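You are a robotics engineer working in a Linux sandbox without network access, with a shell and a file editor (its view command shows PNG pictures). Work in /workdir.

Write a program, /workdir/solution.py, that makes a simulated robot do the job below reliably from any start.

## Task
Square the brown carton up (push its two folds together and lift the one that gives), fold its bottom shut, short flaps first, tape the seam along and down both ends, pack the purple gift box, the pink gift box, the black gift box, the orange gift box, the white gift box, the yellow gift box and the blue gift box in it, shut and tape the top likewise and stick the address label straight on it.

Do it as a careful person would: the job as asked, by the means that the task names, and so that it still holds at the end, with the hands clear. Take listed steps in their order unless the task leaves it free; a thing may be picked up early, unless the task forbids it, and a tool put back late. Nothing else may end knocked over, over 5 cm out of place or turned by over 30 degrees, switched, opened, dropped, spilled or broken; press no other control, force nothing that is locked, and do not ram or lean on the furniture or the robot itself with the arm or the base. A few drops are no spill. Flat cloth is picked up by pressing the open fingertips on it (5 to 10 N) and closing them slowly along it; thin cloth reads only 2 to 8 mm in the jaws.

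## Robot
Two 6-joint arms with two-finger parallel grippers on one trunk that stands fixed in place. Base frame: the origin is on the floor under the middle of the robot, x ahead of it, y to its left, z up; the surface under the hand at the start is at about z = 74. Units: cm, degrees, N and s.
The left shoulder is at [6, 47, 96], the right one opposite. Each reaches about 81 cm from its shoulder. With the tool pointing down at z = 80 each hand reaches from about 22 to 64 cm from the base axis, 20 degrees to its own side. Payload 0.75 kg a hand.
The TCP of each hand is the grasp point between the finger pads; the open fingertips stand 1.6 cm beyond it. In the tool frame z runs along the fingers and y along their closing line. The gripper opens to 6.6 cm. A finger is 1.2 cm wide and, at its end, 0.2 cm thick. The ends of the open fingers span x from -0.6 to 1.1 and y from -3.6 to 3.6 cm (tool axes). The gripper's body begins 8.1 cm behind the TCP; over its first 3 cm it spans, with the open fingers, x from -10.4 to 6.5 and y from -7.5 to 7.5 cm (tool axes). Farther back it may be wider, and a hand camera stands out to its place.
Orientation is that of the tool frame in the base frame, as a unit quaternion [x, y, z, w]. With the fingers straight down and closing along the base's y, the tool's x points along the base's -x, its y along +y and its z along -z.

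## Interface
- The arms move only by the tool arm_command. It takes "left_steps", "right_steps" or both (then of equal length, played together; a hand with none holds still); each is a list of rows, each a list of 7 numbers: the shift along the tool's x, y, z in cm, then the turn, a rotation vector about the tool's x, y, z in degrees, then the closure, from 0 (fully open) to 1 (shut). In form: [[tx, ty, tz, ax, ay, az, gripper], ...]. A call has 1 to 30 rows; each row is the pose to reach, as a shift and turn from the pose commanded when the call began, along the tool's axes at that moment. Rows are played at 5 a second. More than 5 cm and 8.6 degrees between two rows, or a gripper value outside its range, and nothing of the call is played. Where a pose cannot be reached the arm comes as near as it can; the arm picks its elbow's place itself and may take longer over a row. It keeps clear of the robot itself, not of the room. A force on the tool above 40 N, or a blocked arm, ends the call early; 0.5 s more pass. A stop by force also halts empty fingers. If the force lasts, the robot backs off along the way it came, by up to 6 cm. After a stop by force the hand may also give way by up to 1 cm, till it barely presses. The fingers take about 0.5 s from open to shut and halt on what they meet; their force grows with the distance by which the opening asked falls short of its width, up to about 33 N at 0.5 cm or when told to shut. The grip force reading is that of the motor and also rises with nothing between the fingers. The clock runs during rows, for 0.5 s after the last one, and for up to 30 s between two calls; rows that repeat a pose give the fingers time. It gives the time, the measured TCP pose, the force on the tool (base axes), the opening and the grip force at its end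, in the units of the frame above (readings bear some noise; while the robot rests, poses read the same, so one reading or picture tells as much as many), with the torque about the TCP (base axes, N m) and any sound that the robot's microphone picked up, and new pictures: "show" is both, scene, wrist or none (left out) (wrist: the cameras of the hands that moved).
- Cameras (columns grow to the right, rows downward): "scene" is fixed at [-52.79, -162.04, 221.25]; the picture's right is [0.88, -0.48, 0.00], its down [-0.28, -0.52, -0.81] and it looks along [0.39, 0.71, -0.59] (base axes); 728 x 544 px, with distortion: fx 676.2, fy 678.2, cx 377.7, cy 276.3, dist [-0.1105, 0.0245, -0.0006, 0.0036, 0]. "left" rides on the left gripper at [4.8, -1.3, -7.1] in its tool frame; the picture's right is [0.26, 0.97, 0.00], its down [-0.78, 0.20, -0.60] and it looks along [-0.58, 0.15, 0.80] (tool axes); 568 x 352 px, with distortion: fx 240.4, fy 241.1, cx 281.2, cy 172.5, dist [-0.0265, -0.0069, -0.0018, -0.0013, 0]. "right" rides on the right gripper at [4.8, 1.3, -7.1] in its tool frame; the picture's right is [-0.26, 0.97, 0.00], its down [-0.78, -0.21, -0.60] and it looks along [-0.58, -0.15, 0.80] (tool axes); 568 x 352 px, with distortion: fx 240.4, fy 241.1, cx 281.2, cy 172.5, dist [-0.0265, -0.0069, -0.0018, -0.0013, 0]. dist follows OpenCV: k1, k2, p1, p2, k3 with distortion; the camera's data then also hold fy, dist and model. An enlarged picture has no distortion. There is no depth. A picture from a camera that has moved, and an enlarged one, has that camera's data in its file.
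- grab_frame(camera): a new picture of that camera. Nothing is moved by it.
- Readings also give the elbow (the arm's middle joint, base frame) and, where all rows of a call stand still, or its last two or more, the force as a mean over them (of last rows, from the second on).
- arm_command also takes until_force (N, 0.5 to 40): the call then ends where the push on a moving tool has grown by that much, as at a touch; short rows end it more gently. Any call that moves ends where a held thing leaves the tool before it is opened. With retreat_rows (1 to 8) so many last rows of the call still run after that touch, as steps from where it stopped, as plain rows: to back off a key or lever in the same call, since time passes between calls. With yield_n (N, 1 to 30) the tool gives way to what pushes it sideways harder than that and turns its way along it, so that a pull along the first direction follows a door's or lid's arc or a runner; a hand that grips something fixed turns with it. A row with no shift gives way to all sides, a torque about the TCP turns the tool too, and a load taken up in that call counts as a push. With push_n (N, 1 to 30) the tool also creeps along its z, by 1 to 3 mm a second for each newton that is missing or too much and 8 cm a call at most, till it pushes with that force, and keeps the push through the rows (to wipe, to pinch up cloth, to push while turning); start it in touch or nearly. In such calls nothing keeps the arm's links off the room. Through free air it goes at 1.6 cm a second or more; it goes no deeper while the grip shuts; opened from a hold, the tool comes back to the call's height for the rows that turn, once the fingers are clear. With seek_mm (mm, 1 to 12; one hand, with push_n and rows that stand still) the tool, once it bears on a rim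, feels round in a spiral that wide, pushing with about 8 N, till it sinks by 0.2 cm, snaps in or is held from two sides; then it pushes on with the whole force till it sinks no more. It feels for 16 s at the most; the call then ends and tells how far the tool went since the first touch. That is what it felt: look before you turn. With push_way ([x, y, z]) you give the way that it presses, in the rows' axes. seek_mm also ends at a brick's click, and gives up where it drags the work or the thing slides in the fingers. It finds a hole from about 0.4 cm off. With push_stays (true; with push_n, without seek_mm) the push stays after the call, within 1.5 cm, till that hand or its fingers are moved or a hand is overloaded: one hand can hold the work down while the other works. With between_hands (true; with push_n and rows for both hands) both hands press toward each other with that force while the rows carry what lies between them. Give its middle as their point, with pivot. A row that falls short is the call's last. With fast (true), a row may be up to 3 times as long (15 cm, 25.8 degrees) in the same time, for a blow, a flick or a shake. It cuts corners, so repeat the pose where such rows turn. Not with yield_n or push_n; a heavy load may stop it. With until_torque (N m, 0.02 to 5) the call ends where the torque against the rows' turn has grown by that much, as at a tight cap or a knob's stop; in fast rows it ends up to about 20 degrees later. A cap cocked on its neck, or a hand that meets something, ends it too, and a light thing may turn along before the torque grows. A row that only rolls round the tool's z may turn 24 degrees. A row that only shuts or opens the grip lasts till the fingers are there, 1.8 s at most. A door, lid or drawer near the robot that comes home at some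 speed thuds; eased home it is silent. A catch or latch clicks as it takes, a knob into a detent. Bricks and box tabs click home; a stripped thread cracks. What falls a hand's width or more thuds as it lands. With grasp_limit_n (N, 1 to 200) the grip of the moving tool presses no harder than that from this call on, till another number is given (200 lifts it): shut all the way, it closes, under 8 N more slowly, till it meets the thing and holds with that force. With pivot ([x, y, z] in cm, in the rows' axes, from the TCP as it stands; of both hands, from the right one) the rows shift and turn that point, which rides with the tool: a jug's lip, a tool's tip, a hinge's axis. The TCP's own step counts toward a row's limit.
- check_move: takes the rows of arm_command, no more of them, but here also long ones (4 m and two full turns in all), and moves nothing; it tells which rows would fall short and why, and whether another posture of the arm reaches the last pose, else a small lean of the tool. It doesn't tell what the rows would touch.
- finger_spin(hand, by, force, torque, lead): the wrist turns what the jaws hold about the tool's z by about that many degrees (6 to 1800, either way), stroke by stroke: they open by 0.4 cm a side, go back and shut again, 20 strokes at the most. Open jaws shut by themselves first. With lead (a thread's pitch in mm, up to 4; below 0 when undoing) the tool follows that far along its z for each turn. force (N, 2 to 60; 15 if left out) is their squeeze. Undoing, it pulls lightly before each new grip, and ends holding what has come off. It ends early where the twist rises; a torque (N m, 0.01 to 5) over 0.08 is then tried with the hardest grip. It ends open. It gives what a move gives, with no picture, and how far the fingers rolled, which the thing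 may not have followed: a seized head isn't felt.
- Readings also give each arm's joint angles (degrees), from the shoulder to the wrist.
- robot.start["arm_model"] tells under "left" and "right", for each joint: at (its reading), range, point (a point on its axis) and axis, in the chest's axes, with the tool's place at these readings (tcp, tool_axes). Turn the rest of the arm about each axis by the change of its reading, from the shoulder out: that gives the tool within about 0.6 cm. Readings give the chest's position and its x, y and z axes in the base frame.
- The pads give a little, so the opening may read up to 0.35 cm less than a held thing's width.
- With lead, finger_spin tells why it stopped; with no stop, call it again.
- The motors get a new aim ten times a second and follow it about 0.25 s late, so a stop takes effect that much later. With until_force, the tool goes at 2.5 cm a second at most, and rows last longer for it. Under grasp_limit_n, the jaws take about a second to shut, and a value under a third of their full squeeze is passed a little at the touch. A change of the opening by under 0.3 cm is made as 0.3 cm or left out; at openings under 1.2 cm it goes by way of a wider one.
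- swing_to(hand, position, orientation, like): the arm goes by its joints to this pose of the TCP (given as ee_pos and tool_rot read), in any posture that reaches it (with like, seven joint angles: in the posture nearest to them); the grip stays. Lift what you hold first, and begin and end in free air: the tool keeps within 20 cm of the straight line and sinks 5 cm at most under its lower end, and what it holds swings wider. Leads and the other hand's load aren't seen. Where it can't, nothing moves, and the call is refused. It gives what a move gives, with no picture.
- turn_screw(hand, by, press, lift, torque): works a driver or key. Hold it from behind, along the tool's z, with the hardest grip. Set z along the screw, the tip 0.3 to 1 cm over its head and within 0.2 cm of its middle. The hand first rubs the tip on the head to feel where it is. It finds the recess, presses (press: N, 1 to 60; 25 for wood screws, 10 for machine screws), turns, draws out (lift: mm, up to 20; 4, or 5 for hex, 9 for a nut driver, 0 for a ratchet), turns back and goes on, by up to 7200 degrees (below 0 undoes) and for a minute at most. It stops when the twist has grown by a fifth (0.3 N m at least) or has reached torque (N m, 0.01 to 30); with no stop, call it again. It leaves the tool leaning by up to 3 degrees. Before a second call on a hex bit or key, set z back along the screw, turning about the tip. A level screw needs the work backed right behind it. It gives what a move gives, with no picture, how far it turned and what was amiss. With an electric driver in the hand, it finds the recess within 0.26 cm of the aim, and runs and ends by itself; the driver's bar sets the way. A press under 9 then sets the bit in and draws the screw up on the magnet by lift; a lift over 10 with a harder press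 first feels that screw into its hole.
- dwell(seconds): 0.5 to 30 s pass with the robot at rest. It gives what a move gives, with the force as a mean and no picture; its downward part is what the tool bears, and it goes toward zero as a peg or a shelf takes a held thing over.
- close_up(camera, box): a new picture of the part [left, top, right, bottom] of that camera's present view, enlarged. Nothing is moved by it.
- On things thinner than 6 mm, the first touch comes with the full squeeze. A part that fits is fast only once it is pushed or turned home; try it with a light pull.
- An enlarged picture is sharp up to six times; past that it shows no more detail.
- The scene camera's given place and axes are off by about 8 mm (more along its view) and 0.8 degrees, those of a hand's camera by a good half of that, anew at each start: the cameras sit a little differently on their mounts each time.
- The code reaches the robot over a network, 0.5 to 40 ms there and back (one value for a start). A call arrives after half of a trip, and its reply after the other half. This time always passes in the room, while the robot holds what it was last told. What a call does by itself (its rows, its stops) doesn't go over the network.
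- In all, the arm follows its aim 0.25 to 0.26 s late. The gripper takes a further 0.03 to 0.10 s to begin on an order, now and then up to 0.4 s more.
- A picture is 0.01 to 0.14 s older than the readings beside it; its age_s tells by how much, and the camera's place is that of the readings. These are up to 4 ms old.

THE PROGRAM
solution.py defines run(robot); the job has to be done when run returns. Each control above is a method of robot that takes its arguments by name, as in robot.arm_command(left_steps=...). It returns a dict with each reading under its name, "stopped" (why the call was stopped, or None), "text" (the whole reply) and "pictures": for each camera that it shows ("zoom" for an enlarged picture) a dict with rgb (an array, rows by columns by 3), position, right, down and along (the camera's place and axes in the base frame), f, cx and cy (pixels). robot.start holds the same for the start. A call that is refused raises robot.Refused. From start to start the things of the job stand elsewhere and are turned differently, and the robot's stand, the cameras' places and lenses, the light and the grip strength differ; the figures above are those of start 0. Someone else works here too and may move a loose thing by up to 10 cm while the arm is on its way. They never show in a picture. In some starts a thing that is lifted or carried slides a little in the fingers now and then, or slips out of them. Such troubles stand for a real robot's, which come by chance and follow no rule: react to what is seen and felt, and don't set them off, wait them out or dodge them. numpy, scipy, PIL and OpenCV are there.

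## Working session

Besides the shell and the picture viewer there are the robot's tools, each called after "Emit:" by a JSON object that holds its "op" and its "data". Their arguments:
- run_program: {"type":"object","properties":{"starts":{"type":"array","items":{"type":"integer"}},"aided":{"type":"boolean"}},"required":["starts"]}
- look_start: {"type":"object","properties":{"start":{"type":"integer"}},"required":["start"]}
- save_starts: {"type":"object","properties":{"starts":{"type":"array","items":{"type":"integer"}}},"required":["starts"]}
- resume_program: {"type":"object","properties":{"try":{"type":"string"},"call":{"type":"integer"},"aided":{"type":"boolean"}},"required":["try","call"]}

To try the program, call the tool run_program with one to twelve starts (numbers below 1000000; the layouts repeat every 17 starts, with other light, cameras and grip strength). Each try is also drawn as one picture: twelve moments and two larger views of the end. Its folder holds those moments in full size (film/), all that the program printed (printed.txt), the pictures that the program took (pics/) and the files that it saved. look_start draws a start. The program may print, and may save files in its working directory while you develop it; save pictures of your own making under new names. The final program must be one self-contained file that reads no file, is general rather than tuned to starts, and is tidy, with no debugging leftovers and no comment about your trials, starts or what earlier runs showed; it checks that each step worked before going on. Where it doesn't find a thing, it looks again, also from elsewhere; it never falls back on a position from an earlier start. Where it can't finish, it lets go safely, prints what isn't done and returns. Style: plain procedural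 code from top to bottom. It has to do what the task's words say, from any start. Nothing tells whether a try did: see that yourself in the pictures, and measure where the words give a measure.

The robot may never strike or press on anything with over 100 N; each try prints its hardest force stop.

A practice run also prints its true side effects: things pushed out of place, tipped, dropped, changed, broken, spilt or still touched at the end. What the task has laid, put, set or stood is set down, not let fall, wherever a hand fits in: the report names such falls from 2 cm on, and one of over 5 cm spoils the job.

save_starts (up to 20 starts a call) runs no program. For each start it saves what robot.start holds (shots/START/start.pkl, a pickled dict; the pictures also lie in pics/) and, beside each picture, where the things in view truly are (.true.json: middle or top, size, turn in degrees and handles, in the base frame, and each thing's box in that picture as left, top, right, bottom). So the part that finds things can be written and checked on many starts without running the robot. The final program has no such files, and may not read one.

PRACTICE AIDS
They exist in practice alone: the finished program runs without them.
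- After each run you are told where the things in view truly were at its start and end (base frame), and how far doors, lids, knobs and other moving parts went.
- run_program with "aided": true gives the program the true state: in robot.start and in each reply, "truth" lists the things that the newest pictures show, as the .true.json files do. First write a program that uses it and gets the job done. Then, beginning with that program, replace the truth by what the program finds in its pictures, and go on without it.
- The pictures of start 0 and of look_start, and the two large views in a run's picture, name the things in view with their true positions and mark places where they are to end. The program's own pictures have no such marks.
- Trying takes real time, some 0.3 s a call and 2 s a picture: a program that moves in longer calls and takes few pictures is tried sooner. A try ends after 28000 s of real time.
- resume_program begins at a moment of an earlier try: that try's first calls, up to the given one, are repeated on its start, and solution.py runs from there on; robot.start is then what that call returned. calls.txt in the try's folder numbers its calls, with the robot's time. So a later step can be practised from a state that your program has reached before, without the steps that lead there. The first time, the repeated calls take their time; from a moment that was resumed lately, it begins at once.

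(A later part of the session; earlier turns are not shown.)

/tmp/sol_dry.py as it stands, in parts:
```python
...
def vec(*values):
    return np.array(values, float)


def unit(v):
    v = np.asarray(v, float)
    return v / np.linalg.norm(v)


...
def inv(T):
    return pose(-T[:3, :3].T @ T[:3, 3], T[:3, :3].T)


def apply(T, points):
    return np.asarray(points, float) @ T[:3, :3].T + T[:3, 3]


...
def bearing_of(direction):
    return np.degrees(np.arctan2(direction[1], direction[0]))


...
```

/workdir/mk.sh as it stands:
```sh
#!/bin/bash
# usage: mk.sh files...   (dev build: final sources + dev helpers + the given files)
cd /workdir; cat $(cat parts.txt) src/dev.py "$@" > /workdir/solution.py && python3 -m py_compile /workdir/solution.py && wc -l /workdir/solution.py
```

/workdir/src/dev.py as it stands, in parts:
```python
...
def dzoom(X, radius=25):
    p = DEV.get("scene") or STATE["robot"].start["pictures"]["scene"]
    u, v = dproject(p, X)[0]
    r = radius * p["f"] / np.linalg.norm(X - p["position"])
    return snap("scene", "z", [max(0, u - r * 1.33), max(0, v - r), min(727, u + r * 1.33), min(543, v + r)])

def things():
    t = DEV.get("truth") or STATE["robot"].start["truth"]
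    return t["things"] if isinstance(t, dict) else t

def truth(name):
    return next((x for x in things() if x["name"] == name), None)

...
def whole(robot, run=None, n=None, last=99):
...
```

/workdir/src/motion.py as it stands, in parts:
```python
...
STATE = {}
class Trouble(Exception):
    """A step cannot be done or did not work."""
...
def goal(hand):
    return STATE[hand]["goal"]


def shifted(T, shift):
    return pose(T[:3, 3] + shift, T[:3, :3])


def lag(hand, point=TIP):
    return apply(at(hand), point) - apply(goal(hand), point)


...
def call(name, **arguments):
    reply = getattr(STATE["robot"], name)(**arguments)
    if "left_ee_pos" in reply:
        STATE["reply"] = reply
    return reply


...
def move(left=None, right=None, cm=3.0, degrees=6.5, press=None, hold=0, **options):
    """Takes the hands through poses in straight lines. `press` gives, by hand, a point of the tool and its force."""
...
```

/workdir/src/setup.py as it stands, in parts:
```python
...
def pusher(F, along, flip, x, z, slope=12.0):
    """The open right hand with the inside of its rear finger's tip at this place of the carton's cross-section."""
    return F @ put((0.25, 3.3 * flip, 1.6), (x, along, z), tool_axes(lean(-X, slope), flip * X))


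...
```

```bash
cd /workdir; cat src/dev.py w/all.py w/e68.py; cat odd.sh sum.sh
```

```text
import pickle, os, glob, copy
from PIL import Image
np.set_printoptions(precision=2, suppress=True, linewidth=200)
DEV = dict(n=0, log=[])
_call = call

def call(name, **arguments):
    reply = _call(name, **arguments)
    DEV["n"] += 1
    if reply.get("stopped") and name != "arm_command": print(DEV["n"], name, "stopped", reply["stopped"])
    if reply.get("truth"): DEV["truth"] = reply["truth"]
    return reply

_move = move
def move(*a, **k):
    ok = _move(*a, **k)
    r = STATE["reply"]
    for h in HANDS:
        if k.get(h) is not None and ok:
            s = STATE[h]
            DEV["log"].append((h, s["q"], posture(h, s["aim"], s["q"])[0], posture(h, at(h), s["q"])[0], s["slack"], r[h + "_wrist_force"], r[h + "_ft_torque"], DEV["n"], s["load"]))
    return ok

def show(h, tag=""):
    r = STATE["reply"]; T = at(h); A = goal(h)
    print(DEV["n"], tag, h[0], "pos", T[:3, 3].round(1), "lag", lag(h).round(1), "rot", rotvec(T[:3, :3] @ A[:3, :3].T).round(1), "F", np.round(r[h + "_wrist_force"]), "w", r[h + "_grip_width"], "q", joints(h).round().astype(int))

def dproject(p, X):
    d = np.atleast_2d(X) - p["position"]
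    z = d @ p["along"]
    x, y = d @ p["right"] / z, d @ p["down"] / z
    return np.column_stack([p["cx"] + p["f"] * x, p["cy"] + p.get("fy", p["f"]) * y])

def snap(cam, name=None, box=None):
    r = call("grab_frame", camera=cam) if box is None else call("close_up", camera=cam, box=[int(b) for b in box])
    p = next(iter(r["pictures"].values()))
    name = "%s%03d" % (name or cam[0], DEV["n"])
    Image.fromarray(p["rgb"]).save(name + ".png")
    pickle.dump(p | {"truth": r.get("truth"), "tools": {h: at(h) for h in HANDS}, "q": {h: motor_angles(h) for h in HANDS}, "w": {h: opening(h) for h in HANDS}, "slack": {h: STATE[h]["slack"] for h in HANDS}}, open(name + ".pkl", "wb"))
    return p

def dzoom(X, radius=25):
    p = DEV.get("scene") or STATE["robot"].start["pictures"]["scene"]
    u, v = dproject(p, X)[0]
    r = radius * p["f"] / np.linalg.norm(X - p["position"])
    return snap("scene", "z", [max(0, u - r * 1.33), max(0, v - r), min(727, u + r * 1.33), min(543, v + r)])

def things():
    t = DEV.get("truth") or STATE["robot"].start["truth"]
    return t["things"] if isinstance(t, dict) else t

def truth(name):
    return next((x for x in things() if x["name"] == name), None)

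def angles(X=None, radius=25):
    snap("scene") if X is None else dzoom(np.asarray(X, float), radius)
    short = lambda s: "".join(w[0] for w in s.replace("brown carton", "").replace("bottom", "B").replace("top", "T").replace("flap", "").replace("wall", "W").replace("red tape", "").split()) or "C"
    print("   ", DEV["n"], "; ".join("%s %s" % (short(x["name"]), "%d" % x["now"] if "now" in x else (x.get("centre", x.get("top")), x.get("yaw"), x.get("tilt"))) for x in sorted(things(), key=lambda x: x["name"]) if "carton" in x["name"] or "tape" in x["name"]))

_view_of = view_of
def view_of(picture, hand=None):
    v = _view_of(picture, hand)
    name = "%s%03d" % (hand[0] if hand else "S" if "dist" in picture and np.any(picture["dist"]) else "z", DEV["n"])
    if "robot" in STATE and DEV.get("save", True):
        pickle.dump(picture | {"truth": DEV.get("truth"), "q": {h: motor_angles(h) for h in HANDS}, "w": {h: opening(h) for h in HANDS}, "cal": calib()}, open(name + ".pkl", "wb"))
        Image.fromarray(picture["rgb"]).save(name + ".png")
    v["file"] = name
    return v

def calib():
    return copy.deepcopy(dict(mount=MOUNT, shoulder=SHOULDER, offsets={h: STATE[h]["offsets"] for h in HANDS}, places=PLACES, room=ROOM, carton=CARTON, gun=GUN, held={h: STATE[h]["held"] for h in HANDS}))

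def versus():
    """Found places against the truth."""
    T = {t["name"]: t for t in things()}; out = []
    for n, p in PLACES.items():
        t = next((t for k, t in T.items() if "yaw" in t and "centre" in t and (k == "brown carton" if n == "carton" else n + " gift" in k if n in GIFTS else k.endswith(n))), None)
        if t: out.append("%s %.1f %.1f %.0f" % (n[:3], p[0] - t["centre"][0], p[1] - t["centre"][1], wrap(p[2] - t["yaw"], 90 if n in GIFTS else 360)))
    print("   vs truth:", "; ".join(out))

def checkpoint(**extra):
    keep = {k: v for k, v in STATE.items() if k != "robot"}
    keep["reply"] = {k: v for k, v in keep["reply"].items() if k != "pictures"}
    pickle.dump(dict(state=keep, n=DEV["n"], truth=DEV.get("truth"), scene=DEV.get("scene") or STATE["robot"].start["pictures"]["scene"], extra=extra, cal=calib()), open("ck%d.pkl" % DEV["n"], "wb"))
    print("CHECKPOINT", DEV["n"])

def resume(robot, run, n):
    c = pickle.load(open("/workdir/runs/%03d_start%s/ck%d.pkl" % (run, DEV.get("start") or os.getcwd().split("start")[-1], n), "rb"))
    if "state" in c: STATE.update(c["state"])
    else:
        STATE["reply"] = c["last"]
        for h in HANDS: STATE[h] = dict(q=c["q"][h], grip=c["grip"][h], load=None, slack=c["slack"][h], goal=c["goal"][h], aim=c["aim"][h])
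    STATE["robot"] = robot
    for h in HANDS: STATE[h].setdefault("busy", False); STATE[h].setdefault("gift", None)
    if "cal" in c:
        for d, k in ((MOUNT, "mount"), (SHOULDER, "shoulder"), (PLACES, "places"), (ROOM, "room"), (CARTON, "carton"), (GUN, "gun")): d.update(c["cal"].get(k, {}))
    DEV.update(n=c["n"], scene=c["scene"], truth=c.get("truth"))
    return c["extra"]

def run(robot):
    try:
        trial(robot)
    except (Trouble, robot.Refused) as e:
        import traceback; print("TROUBLE", DEV["n"], e, [f.name for f in traceback.extract_tb(e.__traceback__)][2:]); checkpoint(); snap("scene"); clear_away()
    pickle.dump(DEV["log"], open("log.pkl", "wb"))
    print(" " * 2500)

def state(tag=""):
    """The carton as believed, against the truth."""
    print(tag, "believed", CARTON["numbers"].round(1))
    angles(carton_now()[:3, 3], 28)

def start_or_resume(robot, run=None, n=None):
    if run: return resume(robot, run, n)
    begin(robot); mount_cameras(); furnish()
    STATE["scene"] = view_of(robot.start["pictures"]["scene"])
    survey(); GUN['home'] = PLACES['gun']; checkpoint()

if False:
    _roll = roll
    def roll(*places):
        for p in (places if DEV.get("slow") else [None]):
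            _roll(*([p] if p else places)); C = inv(carton_now()); K0 = gun_in_tool(*GUN["seat"])
            print("  ", DEV["n"], "cmd", np.round(p or places[-1], 1), "read", (apply(C @ at("right") @ K0, ROLLER) - TOP * UP).round(1), "w", opening("right"), "left lag", (C[:3, :3] @ lag("left")).round(1))

def gifts_truth(names=GIFTS):
    C = inv(carton_now()); out = []
    for n in names:
        t = truth(n + " gift box")
        if t: out.append("%s %s y%d t%d" % (n[:3], apply(C, t["centre"]).round(1), wrap(t["yaw"] - CARTON["numbers"][2], 90), t.get("tilt", 0)))
    t = truth("brown carton inside")
    print("   in C:", "; ".join(out), t and (apply(C, t["top"]).round(1), t["yaw"]))


NAMES = "lay_ready square stand_up crease_short_flaps fold_long_flaps tape_shut tip_over stand_up pack_all fold_top_flaps tape_shut stick_label".split()
def whole(robot, run=None, n=None, last=99):
    first = (start_or_resume(robot, run, n) or {}).get("step", 0)
    if not run: versus()
    for k, step in list(enumerate(NAMES))[first:last]:
        DEV["step"] = step
        globals()[step]()
        print("==", k, step, "t=%d" % STATE["reply"]["time_s"], end=" "); checkpoint(step=k + 1)
    if last == 99: clear_away()
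    print("ALL DONE")

def trial(robot):
    whole(robot)

def tell(tag, F):
    dzoom(apply(F, (0, 0, 8)), 24)
    c = truth("brown carton"); walls = [x for x in things() if x["name"].endswith("wall")]
    w = [(x["name"].split()[2], round(x["now"]), apply(inv(F), x["centre"]).round(1)) for x in walls if "now" in x][:2]
    print(tag, DEV["n"], "C", c and (apply(inv(F), c["centre"]).round(1), round(c["yaw"] - bearing_of(F[:3, 0])), c.get("tilt")), w, "lagR", (lag("right") @ F[:3, :3]).round(1), "lagL", (lag("left") @ F[:3, :3]).round(1), "F", np.round(STATE["reply"]["right_wrist_force"]))

def press_over(F, way):
    tell("start", F)
    move(right=way[:7]); tell("mid", F)
    move(right=way[7:]); tell("arc", F)
    for _ in range(5):
        if lag("right")[2] < 0.7:
            move(right=shifted(goal("right"), F[:3, :3] @ (-0.3, 0, -1.0)), cm=0.7); tell("press", F)
    call("dwell", seconds=15); tell("dwelt", F)
    move(right=[shifted(way[-1], F[:3, :3] @ shift) for shift in ((0, 0, 0), (4, 0, 2), (9, 0, 6), (12, 0, 10))], cm=1.5); tell("off", F)
    raise Trouble("end")

def trial(robot):
    whole(robot, last=2)
#!/bin/bash
# usage: odd.sh RUN : one line a start, with whatever was out of the ordinary
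for d in /workdir/runs/$(printf %03d $1)_start*; do f=$d/printed.txt
echo "$(basename $d): $(grep -c 'ALL DONE' $f) done; t=$(grep '^==' $f | tail -1 | sed 's/.*t=//; s/ .*//'); gun $(grep -c '^gun' $f) tape $(grep -c '^tape' $f) insp $(grep -c '^inspect' $f) gl $(grep -c '^glance' $f) pk $(grep -c '^packed' $f) | $(grep '^lies' $f | sed 's/  */ /g' | tr '\n' ' ') $(grep -E '^(stopped|LOST|While|TROUBLE|Traceback)' $f | grep -v 'changed by as much' | sed 's/stopped: stopped//; s/(the readings.*//; s/; the commanded.*//' | cut -c1-170 | tr '\n' ';')"
done
#!/bin/bash
# usage: sum.sh RUN [lines] [width]: the tail of each start's print-out
for d in /workdir/runs/$(printf %03d $1)_start*; do echo "--- $(basename $d)"; grep -v '^ *$' $d/printed.txt | sed 's/np.float64//g; s/  */ /g; s/CHECKPOINT /ck/' | tail -${2:-4} | cut -c1-${3:-200}; done
```

```bash
cd /workdir; ./sum.sh 118 16 260; ls runs/118_start104 | head -40; cat src/vision.py
```

```text
--- 118_start104
ck43
 vs truth: fee 1.1 -0.1 -0; pur 1.1 -0.1 -0; pin 1.0 -0.1 -0; bla 1.0 -0.2 -1; ora 1.1 -0.1 -0; whi 0.8 -0.3 -0; yel 1.0 -0.4 -1; blu 0.8 -0.4 -1; car 1.0 -0.2 -1
== 0 lay_ready t=118 ck83
stopped: stopped in row 8 (left hand): the force on the tool changed by as much as was asked; the commanded pose now lies on the row's line, as far along as the tool got
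stopped: stopped in row 14 (right hand): the force on the tool changed by as much as was asked; the commanded pose now lies on the row's line, as far along as the tool got
start 100 C (array([-1.8, -0.8, 0.3]), 1, 0) [('right', 35, array([17.3, -0.5, 5.1])), ('left', 35, array([-6.9, -0.9, 5.6]))] lagR [1.6 0.8 0. ] lagL [-0.7 0.5 -0.1] F [ -2. -18. 6.]
mid 102 C (array([-1.7, -0.7, 0.3]), 1, 1) [('left', 70, array([-10.8, -1. , 8.7])), ('back', 110, array([ 4.3, -0.7, 16.6]))] lagR [0.6 0.8 1.2] lagL [-0.6 0.5 -0. ] F [ -0. -10. 10.]
arc 104 C (array([ 6.9, -1.5, 3.7]), -1, 1) [('left', 135, array([-11.2, -1.1, 10. ])), ('back', 45, array([-5. , -1.4, 16.3]))] lagR [ 0.6 0.4 -0.1] lagL [-0.4 0.3 -0. ] F [ -5. -15. 1.]
press 106 C (array([ 6.3, -1.2, 2.9]), 0, 3) [('left', 135, array([-11.5, -1. , 9.9])), ('back', 45, array([-5.1, -1.1, 15.9]))] lagR [0.8 0.9 0.1] lagL [-0.6 0.4 -0.1] F [ 1. -12. 4.]
press 108 C (array([ 5.5, -0.9, 1.7]), 0, 7) [('left', 135, array([-11.8, -0.9, 9.8])), ('back', 45, array([-5. , -0.9, 15.3]))] lagR [ 1.1 1.1 -0.2] lagL [-0.7 0.5 -0.1] F [ 0. -16. 4.]
press 110 C (array([ 5.3, -0.8, 1.6]), 0, 7) [('left', 135, array([-12. , -0.8, 9.7])), ('back', 45, array([-5.2, -0.8, 15.2]))] lagR [1.2 1.3 0.6] lagL [-0.8 0.6 -0.1] F [ -6. -29. 13.]
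press 112 C (array([ 5.1, -0.7, 1.5]), 1, 6) [('left', 135, array([-12.2, -0.7, 9.6])), ('back', 45, array([-5.5, -0.7, 15.2]))] lagR [1.3 1.4 1.6] lagL [-0.9 0.7 -0. ] F [ -7. -31. 19.]
dwelt 114 C (array([ 5. , -0.5, 1.5]), 1, 7) [('left', 135, array([-12.4, -0.7, 9.6])), ('back', 45, array([-5.6, -0.6, 15.2]))] lagR [1.2 1.6 1.6] lagL [-0.9 0.7 -0. ] F [ -6. -30. 20.]
off 116 C (array([ 5.6, -1.9, 0.2]), -4, 0) [('left', 93, array([-7.1, -1.1, 8.8])), ('back', 87, array([ 4.6, -1.9, 17.5]))] lagR [-0.1 -0.1 -0.2] lagL [-0.1 0.1 0. ] F [ 1. 1. -3.]
TROUBLE 116 end ['whole', 'square', 'press_over']
ck116
--- 118_start16
ck44
 vs truth: pur 0.7 -0.1 -0; pin 0.5 -0.2 -0; bla 0.8 -0.2 -1; ora 0.7 -0.1 -0; whi 0.2 -0.6 -0; yel 0.1 -0.3 0; blu 0.1 -0.5 -0
== 0 lay_ready t=112 ck66
stopped: stopped in row 8 (left hand): the force on the tool changed by as much as was asked; the commanded pose now lies on the row's line, as far along as the tool got
stopped: stopped in row 14 (right hand): the force on the tool changed by as much as was asked; the commanded pose now lies on the row's line, as far along as the tool got
start 82 C (array([-1.9, 0.5, 0.3]), -1, 1) [('right', 41, array([16.8, -0. , 5.7])), ('back', 139, array([11.1, 0.1, 11.7]))] lagR [0.5 0.2 0. ] lagL [-1. 0.5 0. ] F [-2. -8. 1.]
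mid 84 C (array([-1.1, 0.1, 1.1]), -2, 3) [('right', 66, array([14.2, -0.3, 9.8])), ('left', 66, array([-10.1, 0.6, 8.7]))] lagR [ 0.4 0.2 -0.3] lagL [-0.5 0.3 0.1] F [-5. -9. 0.]
arc 86 C (array([ 5.8, -1.6, 0.2]), -9, 0) [('back', 65, array([-1.3, -0.4, 15.9])), ('left', 115, array([-9.8, 1. , 8. ]))] lagR [ 0.1 -0. 0.1] lagL [-0.2 0.3 0.1] F [-5. -8. 1.]
press 88 C (array([ 6.4, -1.7, 0.3]), -9, 1) [('back', 60, array([-1.7, -0.3, 15.6])), ('left', 120, array([-9.7, 1. , 8. ]))] lagR [-0.1 -0. 0.5] lagL [-0.1 0.2 0.1] F [-3. -7. 4.]
press 90 C (array([ 7.8, -1.9, 0.7]), -9, 3) [('back', 52, array([-2. , -0.4, 14.9])), ('left', 128, array([-9. , 0.9, 8.3]))] lagR [-0.1 0. 0.6] lagL [-0.1 0.2 0.1] F [-4. -7. 4.]
press 92 C (array([ 8.6, -2.1, 1.1]), -9, 4) [('back', 45, array([-2.3, -0.3, 14.3])), ('left', 135, array([-8.8, 0.8, 8.4]))] lagR [-0.2 0.1 0.8] lagL [-0.1 0.2 0.1] F [-6. -9. 6.]
dwelt 94 C (array([ 8.6, -2.2, 1. ]), -9, 4) [('back', 45, array([-2.3, -0.3, 14.2])), ('left', 135, array([-8.8, 0.8, 8.4]))] lagR [-0.3 0.1 0.7] lagL [-0.2 0.2 0.1] F [-2. -6. 7.]
off 96 C (array([ 8.7, -2.3, 0.2]), -9, 0) [('left', 93, array([-3.9, -0.2, 8.8])), ('back', 87, array([ 7.7, -2. , 17.5]))] lagR [-0.2 -0. -0.1] lagL [-0.1 0.1 0.1] F [5. 6. 0.]
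TROUBLE 96 end ['whole', 'square', 'press_over']
ck96
S000.pkl
S000.png
S003.pkl
S003.png
calls.txt
ck116.pkl
ck43.pkl
ck83.pkl
film
film.png
l008.pkl
l008.png
l010.pkl
l010.png
l012.pkl
l012.png
l014.pkl
l014.png
l016.pkl
l016.png
l018.pkl
l018.png
l020.pkl
l020.png
l022.pkl
l022.png
l045.pkl
l045.png
l069.pkl
l069.png
l073.pkl
l073.png
l077.pkl
l077.png
l083.pkl
l083.png
log.pkl
pics
printed.txt
r025.pkl


# ---------------------------------------------------------------- pictures and solids

MOUNT = {}


def view_of(picture, hand=None):
    """A picture with its camera, and how far off the arms are in each part of it."""
    view = dict(rgb=picture["rgb"], tone=np.sqrt(cv2.GaussianBlur(picture["rgb"].astype(np.float32), (0, 0), 0.7)), hand=hand,
                given=pose(picture["position"], np.column_stack([picture["right"], picture["down"], picture["along"]])),
                focal=vec(picture["f"], picture.get("fy", picture["f"])), centre=vec(picture["cx"], picture["cy"]),
                dist=np.asarray(picture.get("dist", np.zeros(5)), float), motors=hand and motor_angles(hand))
    view["eye"] = eye_of(view)
    balls = np.vstack([arm_balls(side, joints(side)) for side in HANDS])
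    centres, grid = balls[:, :3] - view["eye"][:3, 3], np.indices(view["rgb"][::4, ::4].shape[:2])[::-1]
    ranges = np.linalg.norm(centres, axis=1)
    ahead = rays(view, grid.reshape(2, -1).T * 4 + 1.5) @ centres.T
    hit = (ahead > 0) & (ranges ** 2 - ahead ** 2 < balls[:, 3] ** 2) & (ranges > balls[:, 3] + 2.5)
    view["arms"] = np.where(hit, ahead, 999).min(1).reshape(grid.shape[1:])
    return view


def eye_of(view):
    """Where the camera of this view truly was, as far as is known."""
    hand = view["hand"]
    if hand is None:
        return MOUNT["scene"] @ view["given"]
    return arm_frames(hand, view["motors"] + STATE[hand]["offsets"])[2] @ MOUNT[hand]


def mount_cameras():
    MOUNT["scene"] = np.eye(4)
    for hand in HANDS:
        s = SIDE[hand]
        MOUNT[hand] = pose((4.8, -1.3 * s, -7.1), tool_axes((-0.576, 0.153 * s, 0.803), (-0.776, 0.205 * s, -0.596)))


def project(view, points):
    local = apply(inv(view["eye"]), np.atleast_2d(points))
    x, y = np.clip(local[:, :2] / np.maximum(local[:, 2:], 0.1), -1.7, 1.7).T
    k1, k2, p1, p2, k3 = view["dist"]
    r2 = x * x + y * y
    gain = 1 + r2 * (k1 + r2 * (k2 + r2 * k3))
    bent = np.column_stack([x * gain + 2 * p1 * x * y + p2 * (r2 + 2 * x * x), y * gain + p1 * (r2 + 2 * y * y) + 2 * p2 * x * y])
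    return bent * view["focal"] + view["centre"]


def rays(view, pixels):
    matrix = np.array([[view["focal"][0], 0, view["centre"][0]], [0, view["focal"][1], view["centre"][1]], [0, 0, 1]])
    flat = cv2.undistortPoints(np.asarray(pixels, float).reshape(-1, 1, 2), matrix, view["dist"])[:, 0]
    lines = np.column_stack([flat, np.ones(len(flat))]) @ view["eye"][:3, :3].T
    return lines / np.linalg.norm(lines, axis=1)[:, None]


def sight(view, points):
    """The pixels of these points, and which of them lie in the picture and clear of the arms."""
    pixels, offsets = project(view, points), np.atleast_2d(points) - view["eye"][:3, 3]
    size = vec(*view["rgb"].shape[1::-1])
    inside = (pixels > 3).all(1) & (pixels < size - 4).all(1) & (offsets @ view["eye"][:3, 2] > 1)
    pixels = pixels * inside[:, None]
    return pixels, inside & (np.linalg.norm(offsets, axis=1) < view["arms"][pixels[:, 1].astype(int) // 4, pixels[:, 0].astype(int) // 4])


def sample(image, pixels):
    grid = pixels.reshape(-1, pixels.shape[-2], 2).astype(np.float32)
    values = cv2.remap(image, grid[..., 0], grid[..., 1], cv2.INTER_LINEAR, borderMode=cv2.BORDER_REPLICATE)
    return values.reshape(pixels.shape[:-1] + image.shape[2:])


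def faces_of(solid):
    """Outward normals and offsets: the sides, then the lower and the upper face."""
    low, high = solid
    cap = np.cross(low[1] - low[0], low[2] - low[1])
    normals = np.vstack([np.cross(np.roll(low, -1, 0) - low, high - low), -cap, cap])
    normals /= np.linalg.norm(normals, axis=1)[:, None]
    return normals, (normals * np.vstack([low, low[0], high[0]])).sum(1)


def hidden(points, eye, solids, skin=0.06):
    """Which points lie behind these solids."""
    out = np.zeros(len(points), bool)
    for solid in solids:
        normals, offsets = faces_of(solid)
        start, rate = normals @ eye - offsets + skin, (points - eye) @ normals.T
        cross = -start / np.where(np.abs(rate) < 1e-9, 1e-9, rate)
        enter = np.where(rate < 0, cross, 0).max(1)
        out |= np.maximum(enter, 0) < np.where(rate >= 0, cross, 1).min(1).clip(max=1)
    return out


def edge_marks(solids, view, spacing, others=()):
    """Marks along the edges that show: the two corners (counted through all solids) that each lies between, and how far along."""
    eye, marks, first = view["eye"][:3, 3], [], 0
    for solid in solids:
        normals, offsets = faces_of(solid)
        seen, k = normals @ eye > offsets, solid.shape[1]
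        for i in range(k):
            j = (i + 1) % k
            for a, b, shows in ((i, j, seen[i] or seen[k]), (k + i, k + j, seen[i] or seen[k + 1]),
                                (j, k + j, seen[i] != seen[j] if k > 8 else seen[i] or seen[j])):
                if shows:
                    marks.append((first + a, first + b))
        first += 2 * k
    corners, pairs = corners_of(solids), np.array(marks)
    lengths = np.linalg.norm(project(view, corners[pairs[:, 0]]) - project(view, corners[pairs[:, 1]]), axis=1)
    counts = np.clip(np.round(lengths / spacing), lengths > spacing / 4, 40).astype(int)
    pairs, shares = np.repeat(pairs, counts, 0), np.concatenate([(np.arange(n) + 0.5) / max(n, 1) for n in counts])
    points = marked(corners, (pairs, shares))
    keep = ~hidden(points, eye, list(solids) + list(others))
    return pairs[keep], shares[keep]


def corners_of(solids):
    return np.concatenate([solid.reshape(-1, 3) for solid in solids])


def marked(corners, marks, further=0.0):
    pairs, shares = marks
    return corners[pairs[:, 0]] + (shares[:, None] + further) * (corners[pairs[:, 1]] - corners[pairs[:, 0]])


def edge_profiles(view, corners, marks, reach):
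    """For each mark its pixel, the edge's normal there, and the colour contrast at steps along that normal."""
    pixels = project(view, marked(corners, marks))
    along = project(view, marked(corners, marks, 0.01)) - pixels
    along /= np.maximum(np.linalg.norm(along, axis=1), 1e-9)[:, None]
    normals, steps = along[:, ::-1] * (1, -1), np.arange(-reach - 1, reach + 1.01, 0.5)
    lines = pixels[:, None] + normals[:, None] * steps[None, :, None]
    tones = sum(sample(view["tone"], lines + along[:, None] * k) for k in (-1.5, 0, 1.5)) / 3
    return pixels, normals, steps[1:-1], np.linalg.norm(tones[:, 2:] - tones[:, :-2], axis=2)


def match_edges(view, corners, marks, reach):
    """For each mark the nearest strong edge in the picture: a pixel on it, its normal and how much it counts."""
    pixels, normals, steps, contrast = edge_profiles(view, corners, marks, reach)
    peaks = (contrast[:, 1:-1] >= contrast[:, 2:]) & (contrast[:, 1:-1] >= contrast[:, :-2])
    merit = peaks * np.sqrt(contrast[:, 1:-1]) * np.exp(-0.7 * (steps[1:-1] / reach) ** 2)
    best, rows = merit.argmax(1) + 1, np.arange(len(pixels))
    before, peak, after = (contrast[rows, best + k] for k in (-1, 0, 1))
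    shift = steps[best] + np.clip(0.25 * (before - after) / np.minimum(before - 2 * peak + after, -1e-6), -0.5, 0.5)
    return pixels + normals * shift[:, None], normals, np.clip((peak - 0.12) / 0.4, 0, 1) * (merit.max(1) > 0)


def improve(misses, x, start, spread, trust, widths):
    """One robust step of least squares from x, with `start` and `spread` as what is known beforehand.
    Returns the new numbers, their standard errors and the misses that are left."""
    miss = misses(x)
    slopes = np.column_stack([(misses(x + 0.01 * step) - miss) / 0.01 for step in np.diag(spread)])
    change = np.zeros(len(x))
    for width in widths:
        weights = trust / (1 + ((miss + slopes @ change) / width) ** 2) ** 2 / 4
        stiffness = slopes.T @ (slopes * weights[:, None]) + np.eye(len(x))
        change = -np.linalg.solve(stiffness, slopes.T @ (weights * miss) + (x - start) / spread)
    return x + change * spread, np.sqrt(np.diag(np.linalg.inv(stiffness))) * spread, miss + slopes @ change


def fit_edges(views, model, start, spread, reaches=(8, 5, 3, 2), spacing=7, others=(), ties=list):
    """Moves the numbers of a model till its edges lie on those in the views. `model` gives the solids, and may move the
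    views' cameras; `ties` gives further misses. Returns the numbers, their standard errors and the share of the marks that found an edge."""
    x, spread = np.array(start, float), np.asarray(spread, float)
    eyes = [view["eye"] for view in views]
    for reach in reaches:
        solids, found = model(x), []
        corners = corners_of(solids)
        for view, eye in zip(views, eyes):
            placed = dict(view, eye=eye)
            marks = edge_marks(solids, placed, spacing, others)
            seen = sight(placed, marked(corners, marks))[1]
            if seen.any():
                marks = marks[0][seen], marks[1][seen]
                found.append((view, marks, *match_edges(placed, corners, marks, reach)))
        if not found:
            return x, spread, 0.0

        def misses(numbers):
            moved = corners_of(model(numbers))
            return np.concatenate([((project(view, marked(moved, marks)) - pixels) * normals).sum(1)
                                   for view, marks, pixels, normals, _ in found] + [ties()])

        trust = np.concatenate([item[4] for item in found] + [np.ones(len(ties()))])
        widths = np.geomspace(max(reach, 3 * np.median(np.abs(misses(x)))), max(0.7, reach / 5), 7)
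        x, errors, left = improve(misses, x, start, spread, trust, widths)
        model(x)
        eyes = [view["eye"] for view in views]
    return x, errors, np.mean((np.abs(left) < 1.2) & (trust > 0.3))


def edge_maps(tone, slack):
    """How strong an edge there is within `slack` pixels, from 0 to 255, for each of eight directions across it."""
    dx, dy = (cv2.Sobel(cv2.GaussianBlur(tone, (0, 0), 0.6), -1, *order) / 8 for order in ((1, 0), (0, 1)))
    xx, xy, yy = (np.einsum("ijk,ijk->ij", a, b) for a, b in ((dx, dx), (dx, dy), (dy, dy)))
    across = [np.sqrt(np.abs(xx * c * c + 2 * xy * c * s + yy * s * s))
              for c, s, _ in (heading(22.5 * k).tolist() for k in range(8))]
    clear = (np.maximum(across[k] - 1.5 * across[k - 4] - 0.03, 0) for k in range(8))
    kernel = cv2.getStructuringElement(cv2.MORPH_ELLIPSE, (2 * slack + 1,) * 2)
    return np.array([cv2.GaussianBlur(cv2.dilate((255 * c / (c + 0.15)).astype(np.uint8), kernel), (0, 0), 0.5 * slack + 0.3) for c in clear])


def sectors_of(along):
    return np.round(np.arctan2(along[:, 0], -along[:, 1]) / np.pi * 8).astype(int) % 8


def scale_at(view, point):
    """Pixels to a centimetre at this point."""
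    return view["focal"][0] / max(5.0, (point - view["eye"][:3, 3]) @ view["eye"][:3, 2])


def edge_scores(view, maps, solids, moves, spacing, others):
    """For each of these shifts of the solids, the summed strength of the picture's edges at theirs; and the number of marks."""
    corners = corners_of(solids)
    marks = edge_marks(solids, view, spacing, others)
    points = marked(corners, marks)
    sectors = sectors_of(project(view, marked(corners, marks, 0.01)) - project(view, points))
    pixels, seen = sight(view, (points + moves[:, None]).reshape(-1, 3))
    columns, rows = np.round(pixels).astype(int).T
    strengths = maps[np.tile(sectors, len(moves)), rows, columns] / 255
    return ((strengths - 0.2) * seen).reshape(len(moves), -1).sum(1), len(points)


def disc(reach, step):
    line = np.arange(-np.floor(reach / step), np.floor(reach / step) + 1) * step
    return np.array([(x, y, 0) for x in line for y in line if np.hypot(x, y) <= reach])


def search(views, model, guesses, reach, step=0.4, others=()):
    """Tries each guess at the model's numbers, shifted over the table within reach. Gives the best numbers and their score."""
    moves, shapes, sums, counts = disc(reach, step), [model(*guess) for guess in guesses], 0.0, 1.0
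    for view in views:
        pixels = step * scale_at(view, shapes[0][0][1, 0])
        maps = edge_maps(view["tone"], int(round(pixels / 2)))
        scores = [edge_scores(view, maps, solids, moves, max(5.0, 2 * pixels), others) for solids in shapes]
        sums, counts = sums + np.array([score for score, _ in scores]), counts + np.array([[count] for _, count in scores])
    k, m = np.unravel_index(np.argmax(sums / counts), sums.shape)
    return vec(*(guesses[k][:2] + moves[m, :2]), *guesses[k][2:]), (sums / counts)[k, m]


def varied(numbers, index, changes):
    return [numbers + change * np.eye(len(numbers))[index] for change in changes]


def nudge(numbers):
    """The pose of a shift and a rotation vector."""
    return pose(numbers[:3], from_rotvec(numbers[3:6]))


def flat_pose(x, y, yaw, z=TABLE):
    return pose((x, y, z), rot_z(yaw))
```

```bash
cd /workdir; cat w/dry.py | head -80; cat w/dry_patch.py; grep -h "^inspect" runs/109_start*/printed.txt | head -0; for d in runs/109_start* runs/113_start*; do echo $d $(grep -A3 "== 0" $d/printed.txt | grep -m1 inspect) $(grep -m1 inspect $d/printed.txt); done
```

```text
"""Dry run of solution.py against an ideal robot: dry.py 'code' start..."""
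import sys, os, pickle, glob, time, copy, numpy as np
sys.path.insert(0, "/workdir"); os.makedirs("/tmp/dry", exist_ok=True); os.chdir("/tmp/dry")
import solution as S
class R:
    class Refused(Exception): pass
    def __getattr__(s, name):
        def f(**k):
            r = dict(S.STATE["reply"]); r["stopped"] = None; r["text"] = ""; return r
        return f
S.joints = lambda h: S.STATE[h]["q"]
S.opening = lambda h: 5.0 if S.STATE[h]["grip"] == 1 and S.STATE.get("gift") else 6.6 * (1 - S.STATE[h]["grip"])
S.angles = S.snap = S.dzoom = S.look = S.zoom = S.show = S.checkpoint = S.truth = lambda *a, **k: None
S.find_again = lambda *a, **k: 0.0
S.held_gift = lambda h, K: K
_take, _set = S.take_gift, S.set_gift
def take(*a, **k): S.STATE["gift"] = True; return _take(*a, **k)
def set_(*a, **k):
    r = _set(*a, **k); S.STATE["gift"] = False; return r
S.take_gift, S.set_gift = take, set_
_choose = S.choose
def choose(hand, ways, *a, **k):
    m, n, way, q = S.rate(hand, ways, *a, **k)
    if m < S.DEV.get("tell", 0.5): print("   [%s %s merit %.2f #%s q %s]" % (sys._getframe(2).f_code.co_name, hand, m, n, None if q is None else q.round().astype(int)))
    if m < -0.3: raise S.Trouble("the %s hand cannot get there" % hand)
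    return way, q
S.choose = choose
if os.path.exists("/workdir/w/dry_patch.py"): exec(open("/workdir/w/dry_patch.py").read(), S.__dict__)
def layout(s):
    c = pickle.load(open("/workdir/w/lay/%d.pkl" % s, "rb"))
    S.STATE.clear(); S.STATE["robot"] = R(); st = pickle.load(open("/workdir/shots/%d/start.pkl" % s, "rb")); S.STATE["reply"] = st
    for h in S.HANDS:
        q = np.delete(st[h + "_joint angles"], 2); T = S.arm_frames(h, q)[2]
        S.STATE[h] = dict(offsets=np.zeros(6), grip=0.0, busy=False, gift=None, load=None, held=np.zeros((0, 4)), slack=np.zeros(6), q=q, goal=T, aim=T)
    S.CARTON.update(lying=True, bottom=False, numbers=np.zeros(8)); S.ROOM.clear(); S.PLACES.clear(); S.mount_cameras(); S.furnish(); S.STATE["edge"] = c["edge"]; S.DEV["n"] = 0
    S.STATE["scene"] = S.view_of.__globals__["_view_of"](st["pictures"]["scene"])
    for n, p in c["places"].items(): S.note(n, p)
def from_ck(run, n):
    c = pickle.load(open(glob.glob("/workdir/runs/%03d_*/ck%d.pkl" % (run, n))[0], "rb")); S.DEV["start"] = str(s)
    S.ROOM.clear(); S.PLACES.clear(); S.resume(R(), run, n); S.furnish(); S.expect() if "near" in S.ROOM else None
S.from_ck = from_ck
starts = [int(a) for a in sys.argv[2:]] or sorted(int(f.split("/")[-1][:-4]) for f in glob.glob("/workdir/w/lay/*.pkl"))
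for s in starts:
    layout(s); t = time.process_time(); print("start", s, end=" ")
    try: exec(sys.argv[1], S.__dict__); print("ok", S.DEV["n"], "calls %.0fs" % (time.process_time() - t))
    except S.Trouble as e:
        import traceback; print("TROUBLE", e, [f.name for f in traceback.extract_tb(e.__traceback__)][2:])
def fit_carton(views, reach, unsure): return CARTON["numbers"], 1.0
_both = set_out_both
def set_out_both(ways, ignore=(), reach=12.0, gap=1.5):
    try: out = _both(ways, ignore, reach, gap)
    except Trouble:
        print([[round(rate(h, [w], (*ignore, other(h)), reach, gap)[0], 1) for w in ways[h]] for h in HANDS]); raise
    if DEV.get("tell", 0.5) > 0.9: print("   pair", [(next(i for i, w in enumerate(ways[h]) if w is o), round(rate(h, [o], (*ignore, other(h)), reach, gap)[0], 1)) for h, o in zip(HANDS, out)])
    return out
_aside = move_aside
def move_aside(name, busy): _aside(name, busy); print("(%s->%s)" % (name, PLACES[name][:2]), end=" ")
def lag(hand, point=None): return vec(0, 0, 0.4)
_route = route
def why(hand, q, ignore=()):
    names = [n for n, s in ROOM.items() if n not in ignore for _ in s] + ["arm"]
    g = gauge(hand, ignore)(q)
    return [(names[i], round(float(g[i]), 1)) for i in np.argsort(g)[:3]]
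def route(hand, first, last):
    try: return _route(hand, first, last)
    except Trouble:
        print("\n  route", hand, first.round(), why(hand, first), last.round(), why(hand, last), "other", joints(other(hand)).round()); raise
def trace(hand, way, ignore=(), every=2):
    for q, m in arm_postures(hand, way[0]):
        print(" posture")
        for k, T in enumerate(way):
            q, m = posture(hand, T, q)
            if k % every == 0 or k == len(way) - 1: print("  ", k, q.round().astype(int), round(m), why(hand, q, ignore)[:2])
_sq = squaring_place
def squaring_place():
    p = _sq()
    if far_off(p): print("[slide %s->%s]" % (PLACES["carton"].round(), p.round()), end=" ")
    return p
def held_gun(): carry_gun(vec(DEV.get("droop", 145), 1, 1.2, 0, 0)); return True
_open = opening
def opening(h): return 2.2 if h == "right" and STATE[h]["grip"] == 1 and sys._getframe(1).f_code.co_name == "take_gun" else _open(h)
import sys
def is_taped(): return True
def roller_lag(): return vec(0, 0, 1.7)
def glance(h, **k): expect(**{n: 90 for n in k if n in ("near", "far")})
def lies_in(hand, name): peek(hand, berth_pose(name)[:3, 3], 0, 5, distance=34); ROOM[name] = gift_at(berth_pose(name)); return True
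_insp = inspect
def inspect(*a, **k):
    import io, contextlib
    with contextlib.redirect_stdout(io.StringIO()): return _insp(*a, **k)
def upright():
    PLACES.pop("carton"); ROOM.pop("carton"); CARTON.update(lying=False, bottom=True); expect(place=workplace())
    for h in HANDS: STATE[h]["q"] = q = vec(10, -25, 105, 0, 95, 0); STATE[h]["goal"] = STATE[h]["aim"] = arm_frames(h, q)[2]
def brief(hand, way, ignore=()):
    out = []
    for postures, margin in follow(hand, way):
        if margin < -20: continue
        k = int(np.argmin([why(hand, q, ignore)[0][1] for q in postures]))
        out.append((round(margin), why(hand, postures[k], ignore)[0], "%d/%d" % (k, len(postures))))
    return max(out, default=None, key=lambda o: min(o[0] / 12, o[1][1] / 0.8))
state = lambda *a: None

_turn = turn_gift
def turn_gift(hand, name, slope, twist): print("[turn %s %d %d]" % (name, slope, twist), end=" "); _turn(hand, name, slope, twist); note(name, PLACES[name])
def held_label(style): peek("right", at("left")[:3, 3], 0, 25, distance=24); print("[label %s]" % (style,), end=" "); return label_grip(*style)
def label_lies(): return True
def everything(first=0):
    GUN["home"] = PLACES["gun"]
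    for step in NAMES[first:]: globals()[step]()
    clear_away()
runs/109_start10 inspect [ 42.2 -0.5 -96.7 -3.2 0.7 -1.7 -3. -1.2] [np.float64(0.71), np.float64(0.38), np.float64(0.23), np.float64(0.3)] inspect [ 42.2 -0.5 -96.7 -3.2 0.7 -1.7 -3. -1.2] [np.float64(0.71), np.float64(0.38), np.float64(0.23), np.float64(0.3)]
runs/109_start12 inspect [ 33.4 2.7 -95.8 -3.5 -0.4 -0.1 1.1 -2.6] [np.float64(0.6), np.float64(0.41), np.float64(0.25), np.float64(0.22)]
runs/109_start13 inspect [ 35. 12.9 -93.9 9.9 0. 0.1 2.1 0.8] [np.float64(0.61), np.float64(0.62), np.float64(0.3), np.float64(0.47)] inspect [ 35. 12.9 -93.9 9.9 0. 0.1 2.1 0.8] [np.float64(0.61), np.float64(0.62), np.float64(0.3), np.float64(0.47)]
runs/109_start14 inspect [ 42.7 -1.8 -98.5 -3.1 1.7 -1.1 -0.7 2.4] [np.float64(0.64), np.float64(0.46), np.float64(0.5), np.float64(0.23)] inspect [ 42.7 -1.8 -98.5 -3.1 1.7 -1.1 -0.7 2.4] [np.float64(0.64), np.float64(0.46), np.float64(0.5), np.float64(0.23)]
runs/109_start15 inspect [ 44.7 4.8 -85.7 -1.4 0.4 0.6 -2. -0.8] [np.float64(0.7), np.float64(0.49), np.float64(0.69), np.float64(0.35)] inspect [ 44.7 4.8 -85.7 -1.4 0.4 0.6 -2. -0.8] [np.float64(0.7), np.float64(0.49), np.float64(0.69), np.float64(0.35)]
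runs/109_start16 inspect [ 39.8 7.8 -109.3 28.4 0.5 -0.4 -0.9 -0.4] [np.float64(0.71), np.float64(0.44), np.float64(0.59), np.float64(0.72)] inspect [ 39.8 7.8 -109.3 28.4 0.5 -0.4 -0.9 -0.4] [np.float64(0.71), np.float64(0.44), np.float64(0.59), np.float64(0.72)]
runs/109_start5 inspect [ 39. -3.2 -96. -3.1 0.6 0.4 0.7 -0.7] [np.float64(0.66), np.float64(0.4), np.float64(0.63), np.float64(0.24)] inspect [ 39. -3.2 -96. -3.1 0.6 0.4 0.7 -0.7] [np.float64(0.66), np.float64(0.4), np.float64(0.63), np.float64(0.24)]
runs/109_start8 inspect [ 44.3 3.5 -92.5 -2. -2.2 1.1 -0.3 0.8] [np.float64(0.69), np.float64(0.57), np.float64(0.33), np.float64(0.21)] inspect [ 44.3 3.5 -92.5 -2. -2.2 1.1 -0.3 0.8] [np.float64(0.69), np.float64(0.57), np.float64(0.33), np.float64(0.21)]
runs/113_start100 inspect [ 44.4 6.1 -83.7 -1.5 0.1 1.7 -0.3 -0.7] [np.float64(0.71), np.float64(0.51), np.float64(0.26), np.float64(0.47)] inspect [ 44.4 6.1 -83.7 -1.5 0.1 1.7 -0.3 -0.7] [np.float64(0.71), np.float64(0.51), np.float64(0.26), np.float64(0.47)]
runs/113_start101 inspect [ 39.5 9. -107. -2.3 -0. 0.1 1.8 -0.8] [np.float64(0.72), np.float64(0.62), np.float64(0.64), np.float64(0.6)]
runs/113_start102 inspect [ 35.5 0.5 -80.4 -3.4 1.2 -1. -0.4 3.4] [np.float64(0.61), np.float64(0.51), np.float64(0.14), np.float64(0.22)] inspect [ 35.5 0.5 -80.4 -3.4 1.2 -1. -0.4 3.4] [np.float64(0.61), np.float64(0.51), np.float64(0.14), np.float64(0.22)]
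runs/113_start103 inspect [ 46.2 -3.1 -95.3 -3.4 0.6 0.6 -0.9 0.8] [np.float64(0.71), np.float64(0.44), np.float64(0.72), np.float64(0.18)] inspect [ 46.2 -3.1 -95.3 -3.4 0.6 0.6 -0.9 0.8] [np.float64(0.71), np.float64(0.44), np.float64(0.72), np.float64(0.18)]
runs/113_start104 inspect [ 35.2 -0. -91.4 -4.2 -4.4 -0.9 1.4 -1. ] [np.float64(0.17), np.float64(0.17), np.float64(0.23), np.float64(0.16)] inspect [ 35.2 -0. -91.4 -4.2 -4.4 -0.9 1.4 -1. ] [np.float64(0.17), np.float64(0.17), np.float64(0.23), np.float64(0.16)]
runs/113_start111 inspect [ 33.6 -3.1 -87.4 30.2 3.5 -1.5 -2.4 -2.6] [np.float64(0.55), np.float64(0.6), np.float64(0.57), np.float64(0.18)] inspect [ 33.6 -3.1 -87.4 30.2 3.5 -1.5 -2.4 -2.6] [np.float64(0.55), np.float64(0.6), np.float64(0.57), np.float64(0.18)]
runs/113_start113 inspect [ 37.9 6.5 -68.8 -4. 0.8 -0.4 -0.6 1.3] [np.float64(0.64), np.float64(0.52), np.float64(0.26), np.float64(0.65)] inspect [ 37.9 6.5 -68.8 -4. 0.8 -0.4 -0.6 1.3] [np.float64(0.64), np.float64(0.52), np.float64(0.26), np.float64(0.65)]
runs/113_start114 inspect [ 32.7 0.2 -97.5 -3.2 0.1 -1.2 1.8 -1.1] [np.float64(0.73), np.float64(0.34), np.float64(0.69), np.float64(0.2)] inspect [ 32.7 0.2 -97.5 -3.2 0.1 -1.2 1.8 -1.1] [np.float64(0.73), np.float64(0.34), np.float64(0.69), np.float64(0.2)]
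```

```bash
cd /workdir; cat > w/e69.py <<'EOF'

def tell(tag, F):
    dzoom(apply(F, (0, 0, 8)), 24)
    c = truth("brown carton"); walls = [x for x in things() if x["name"].endswith("wall")]
    w = [(x["name"].split()[2], round(x["now"])) for x in walls if "now" in x][:1]
    print(tag, "C", c and (apply(inv(F), c["centre"]).round(1), round(c["yaw"] - bearing_of(F[:3, 0])), c.get("tilt")), w, "lagR", (lag("right") @ F[:3, :3]).round(1), "F", np.round(np.array(STATE["reply"]["right_wrist_force"]) @ F[:3, :3]))

def pusher_way(F, along, flip, first=2.0, push=3.2):
    fold = lambda angle: vec(10.6 + 17 * np.cos(np.radians(angle)), 0.3 + 17 * np.sin(np.radians(angle)))
    slope = lambda angle: np.interp(angle, (20, 135), (12, 50))
    x, z = fold(first) + (2.8, -0.2)
    way = [pusher(F, along, flip, x, z + rise, slope(first)) for rise in (8 if first < 8 else 4, 2, 0)]
    for angle in (*np.linspace(first, 78, 19), *np.linspace(82, 130, 13)):
        x, z = fold(angle) + unit((-13.4, 0.3) - fold(angle)) * np.interp(angle, (2, 30, 60, 135), (push, 0.8 * push, 1.6, 1.2))
        x, z = vec(x, z) - unit(fold(angle) - (10.6, 0.3)) * np.interp(angle, (70, 135), (0, 1.6))
        way.append(pusher(F, along, flip, x, z, slope(angle)))
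    return way

def press_over(F, way):
    move(right=way[:-13]); tell("up", F)
    move(left=[shifted(goal("left"), F[:3, :3] @ shift) for shift in ((-1.5, 0, 2), (-6, 0, 22))]); tell("alone", F)
    move(right=way[-13:-7]); tell("mid", F)
    move(right=way[-7:]); tell("arc", F)
    for _ in range(3):
        move(right=shifted(goal("right"), F[:3, :3] @ (-0.4, 0, -0.7)), cm=0.7); tell("press", F)
    call("dwell", seconds=15)
    move(right=[way[-1], way[-5], way[-9], shifted(way[-11], F[:3, :3] @ (3, 0, 1)), shifted(way[-11], F[:3, :3] @ (8, 0, 6))], cm=1.5); tell("off", F)
    raise Trouble("end")

def trial(robot):
    whole(robot, last=2)
EOF
./mk.sh w/e69.py
```

```text
2652 /workdir/solution.py
```

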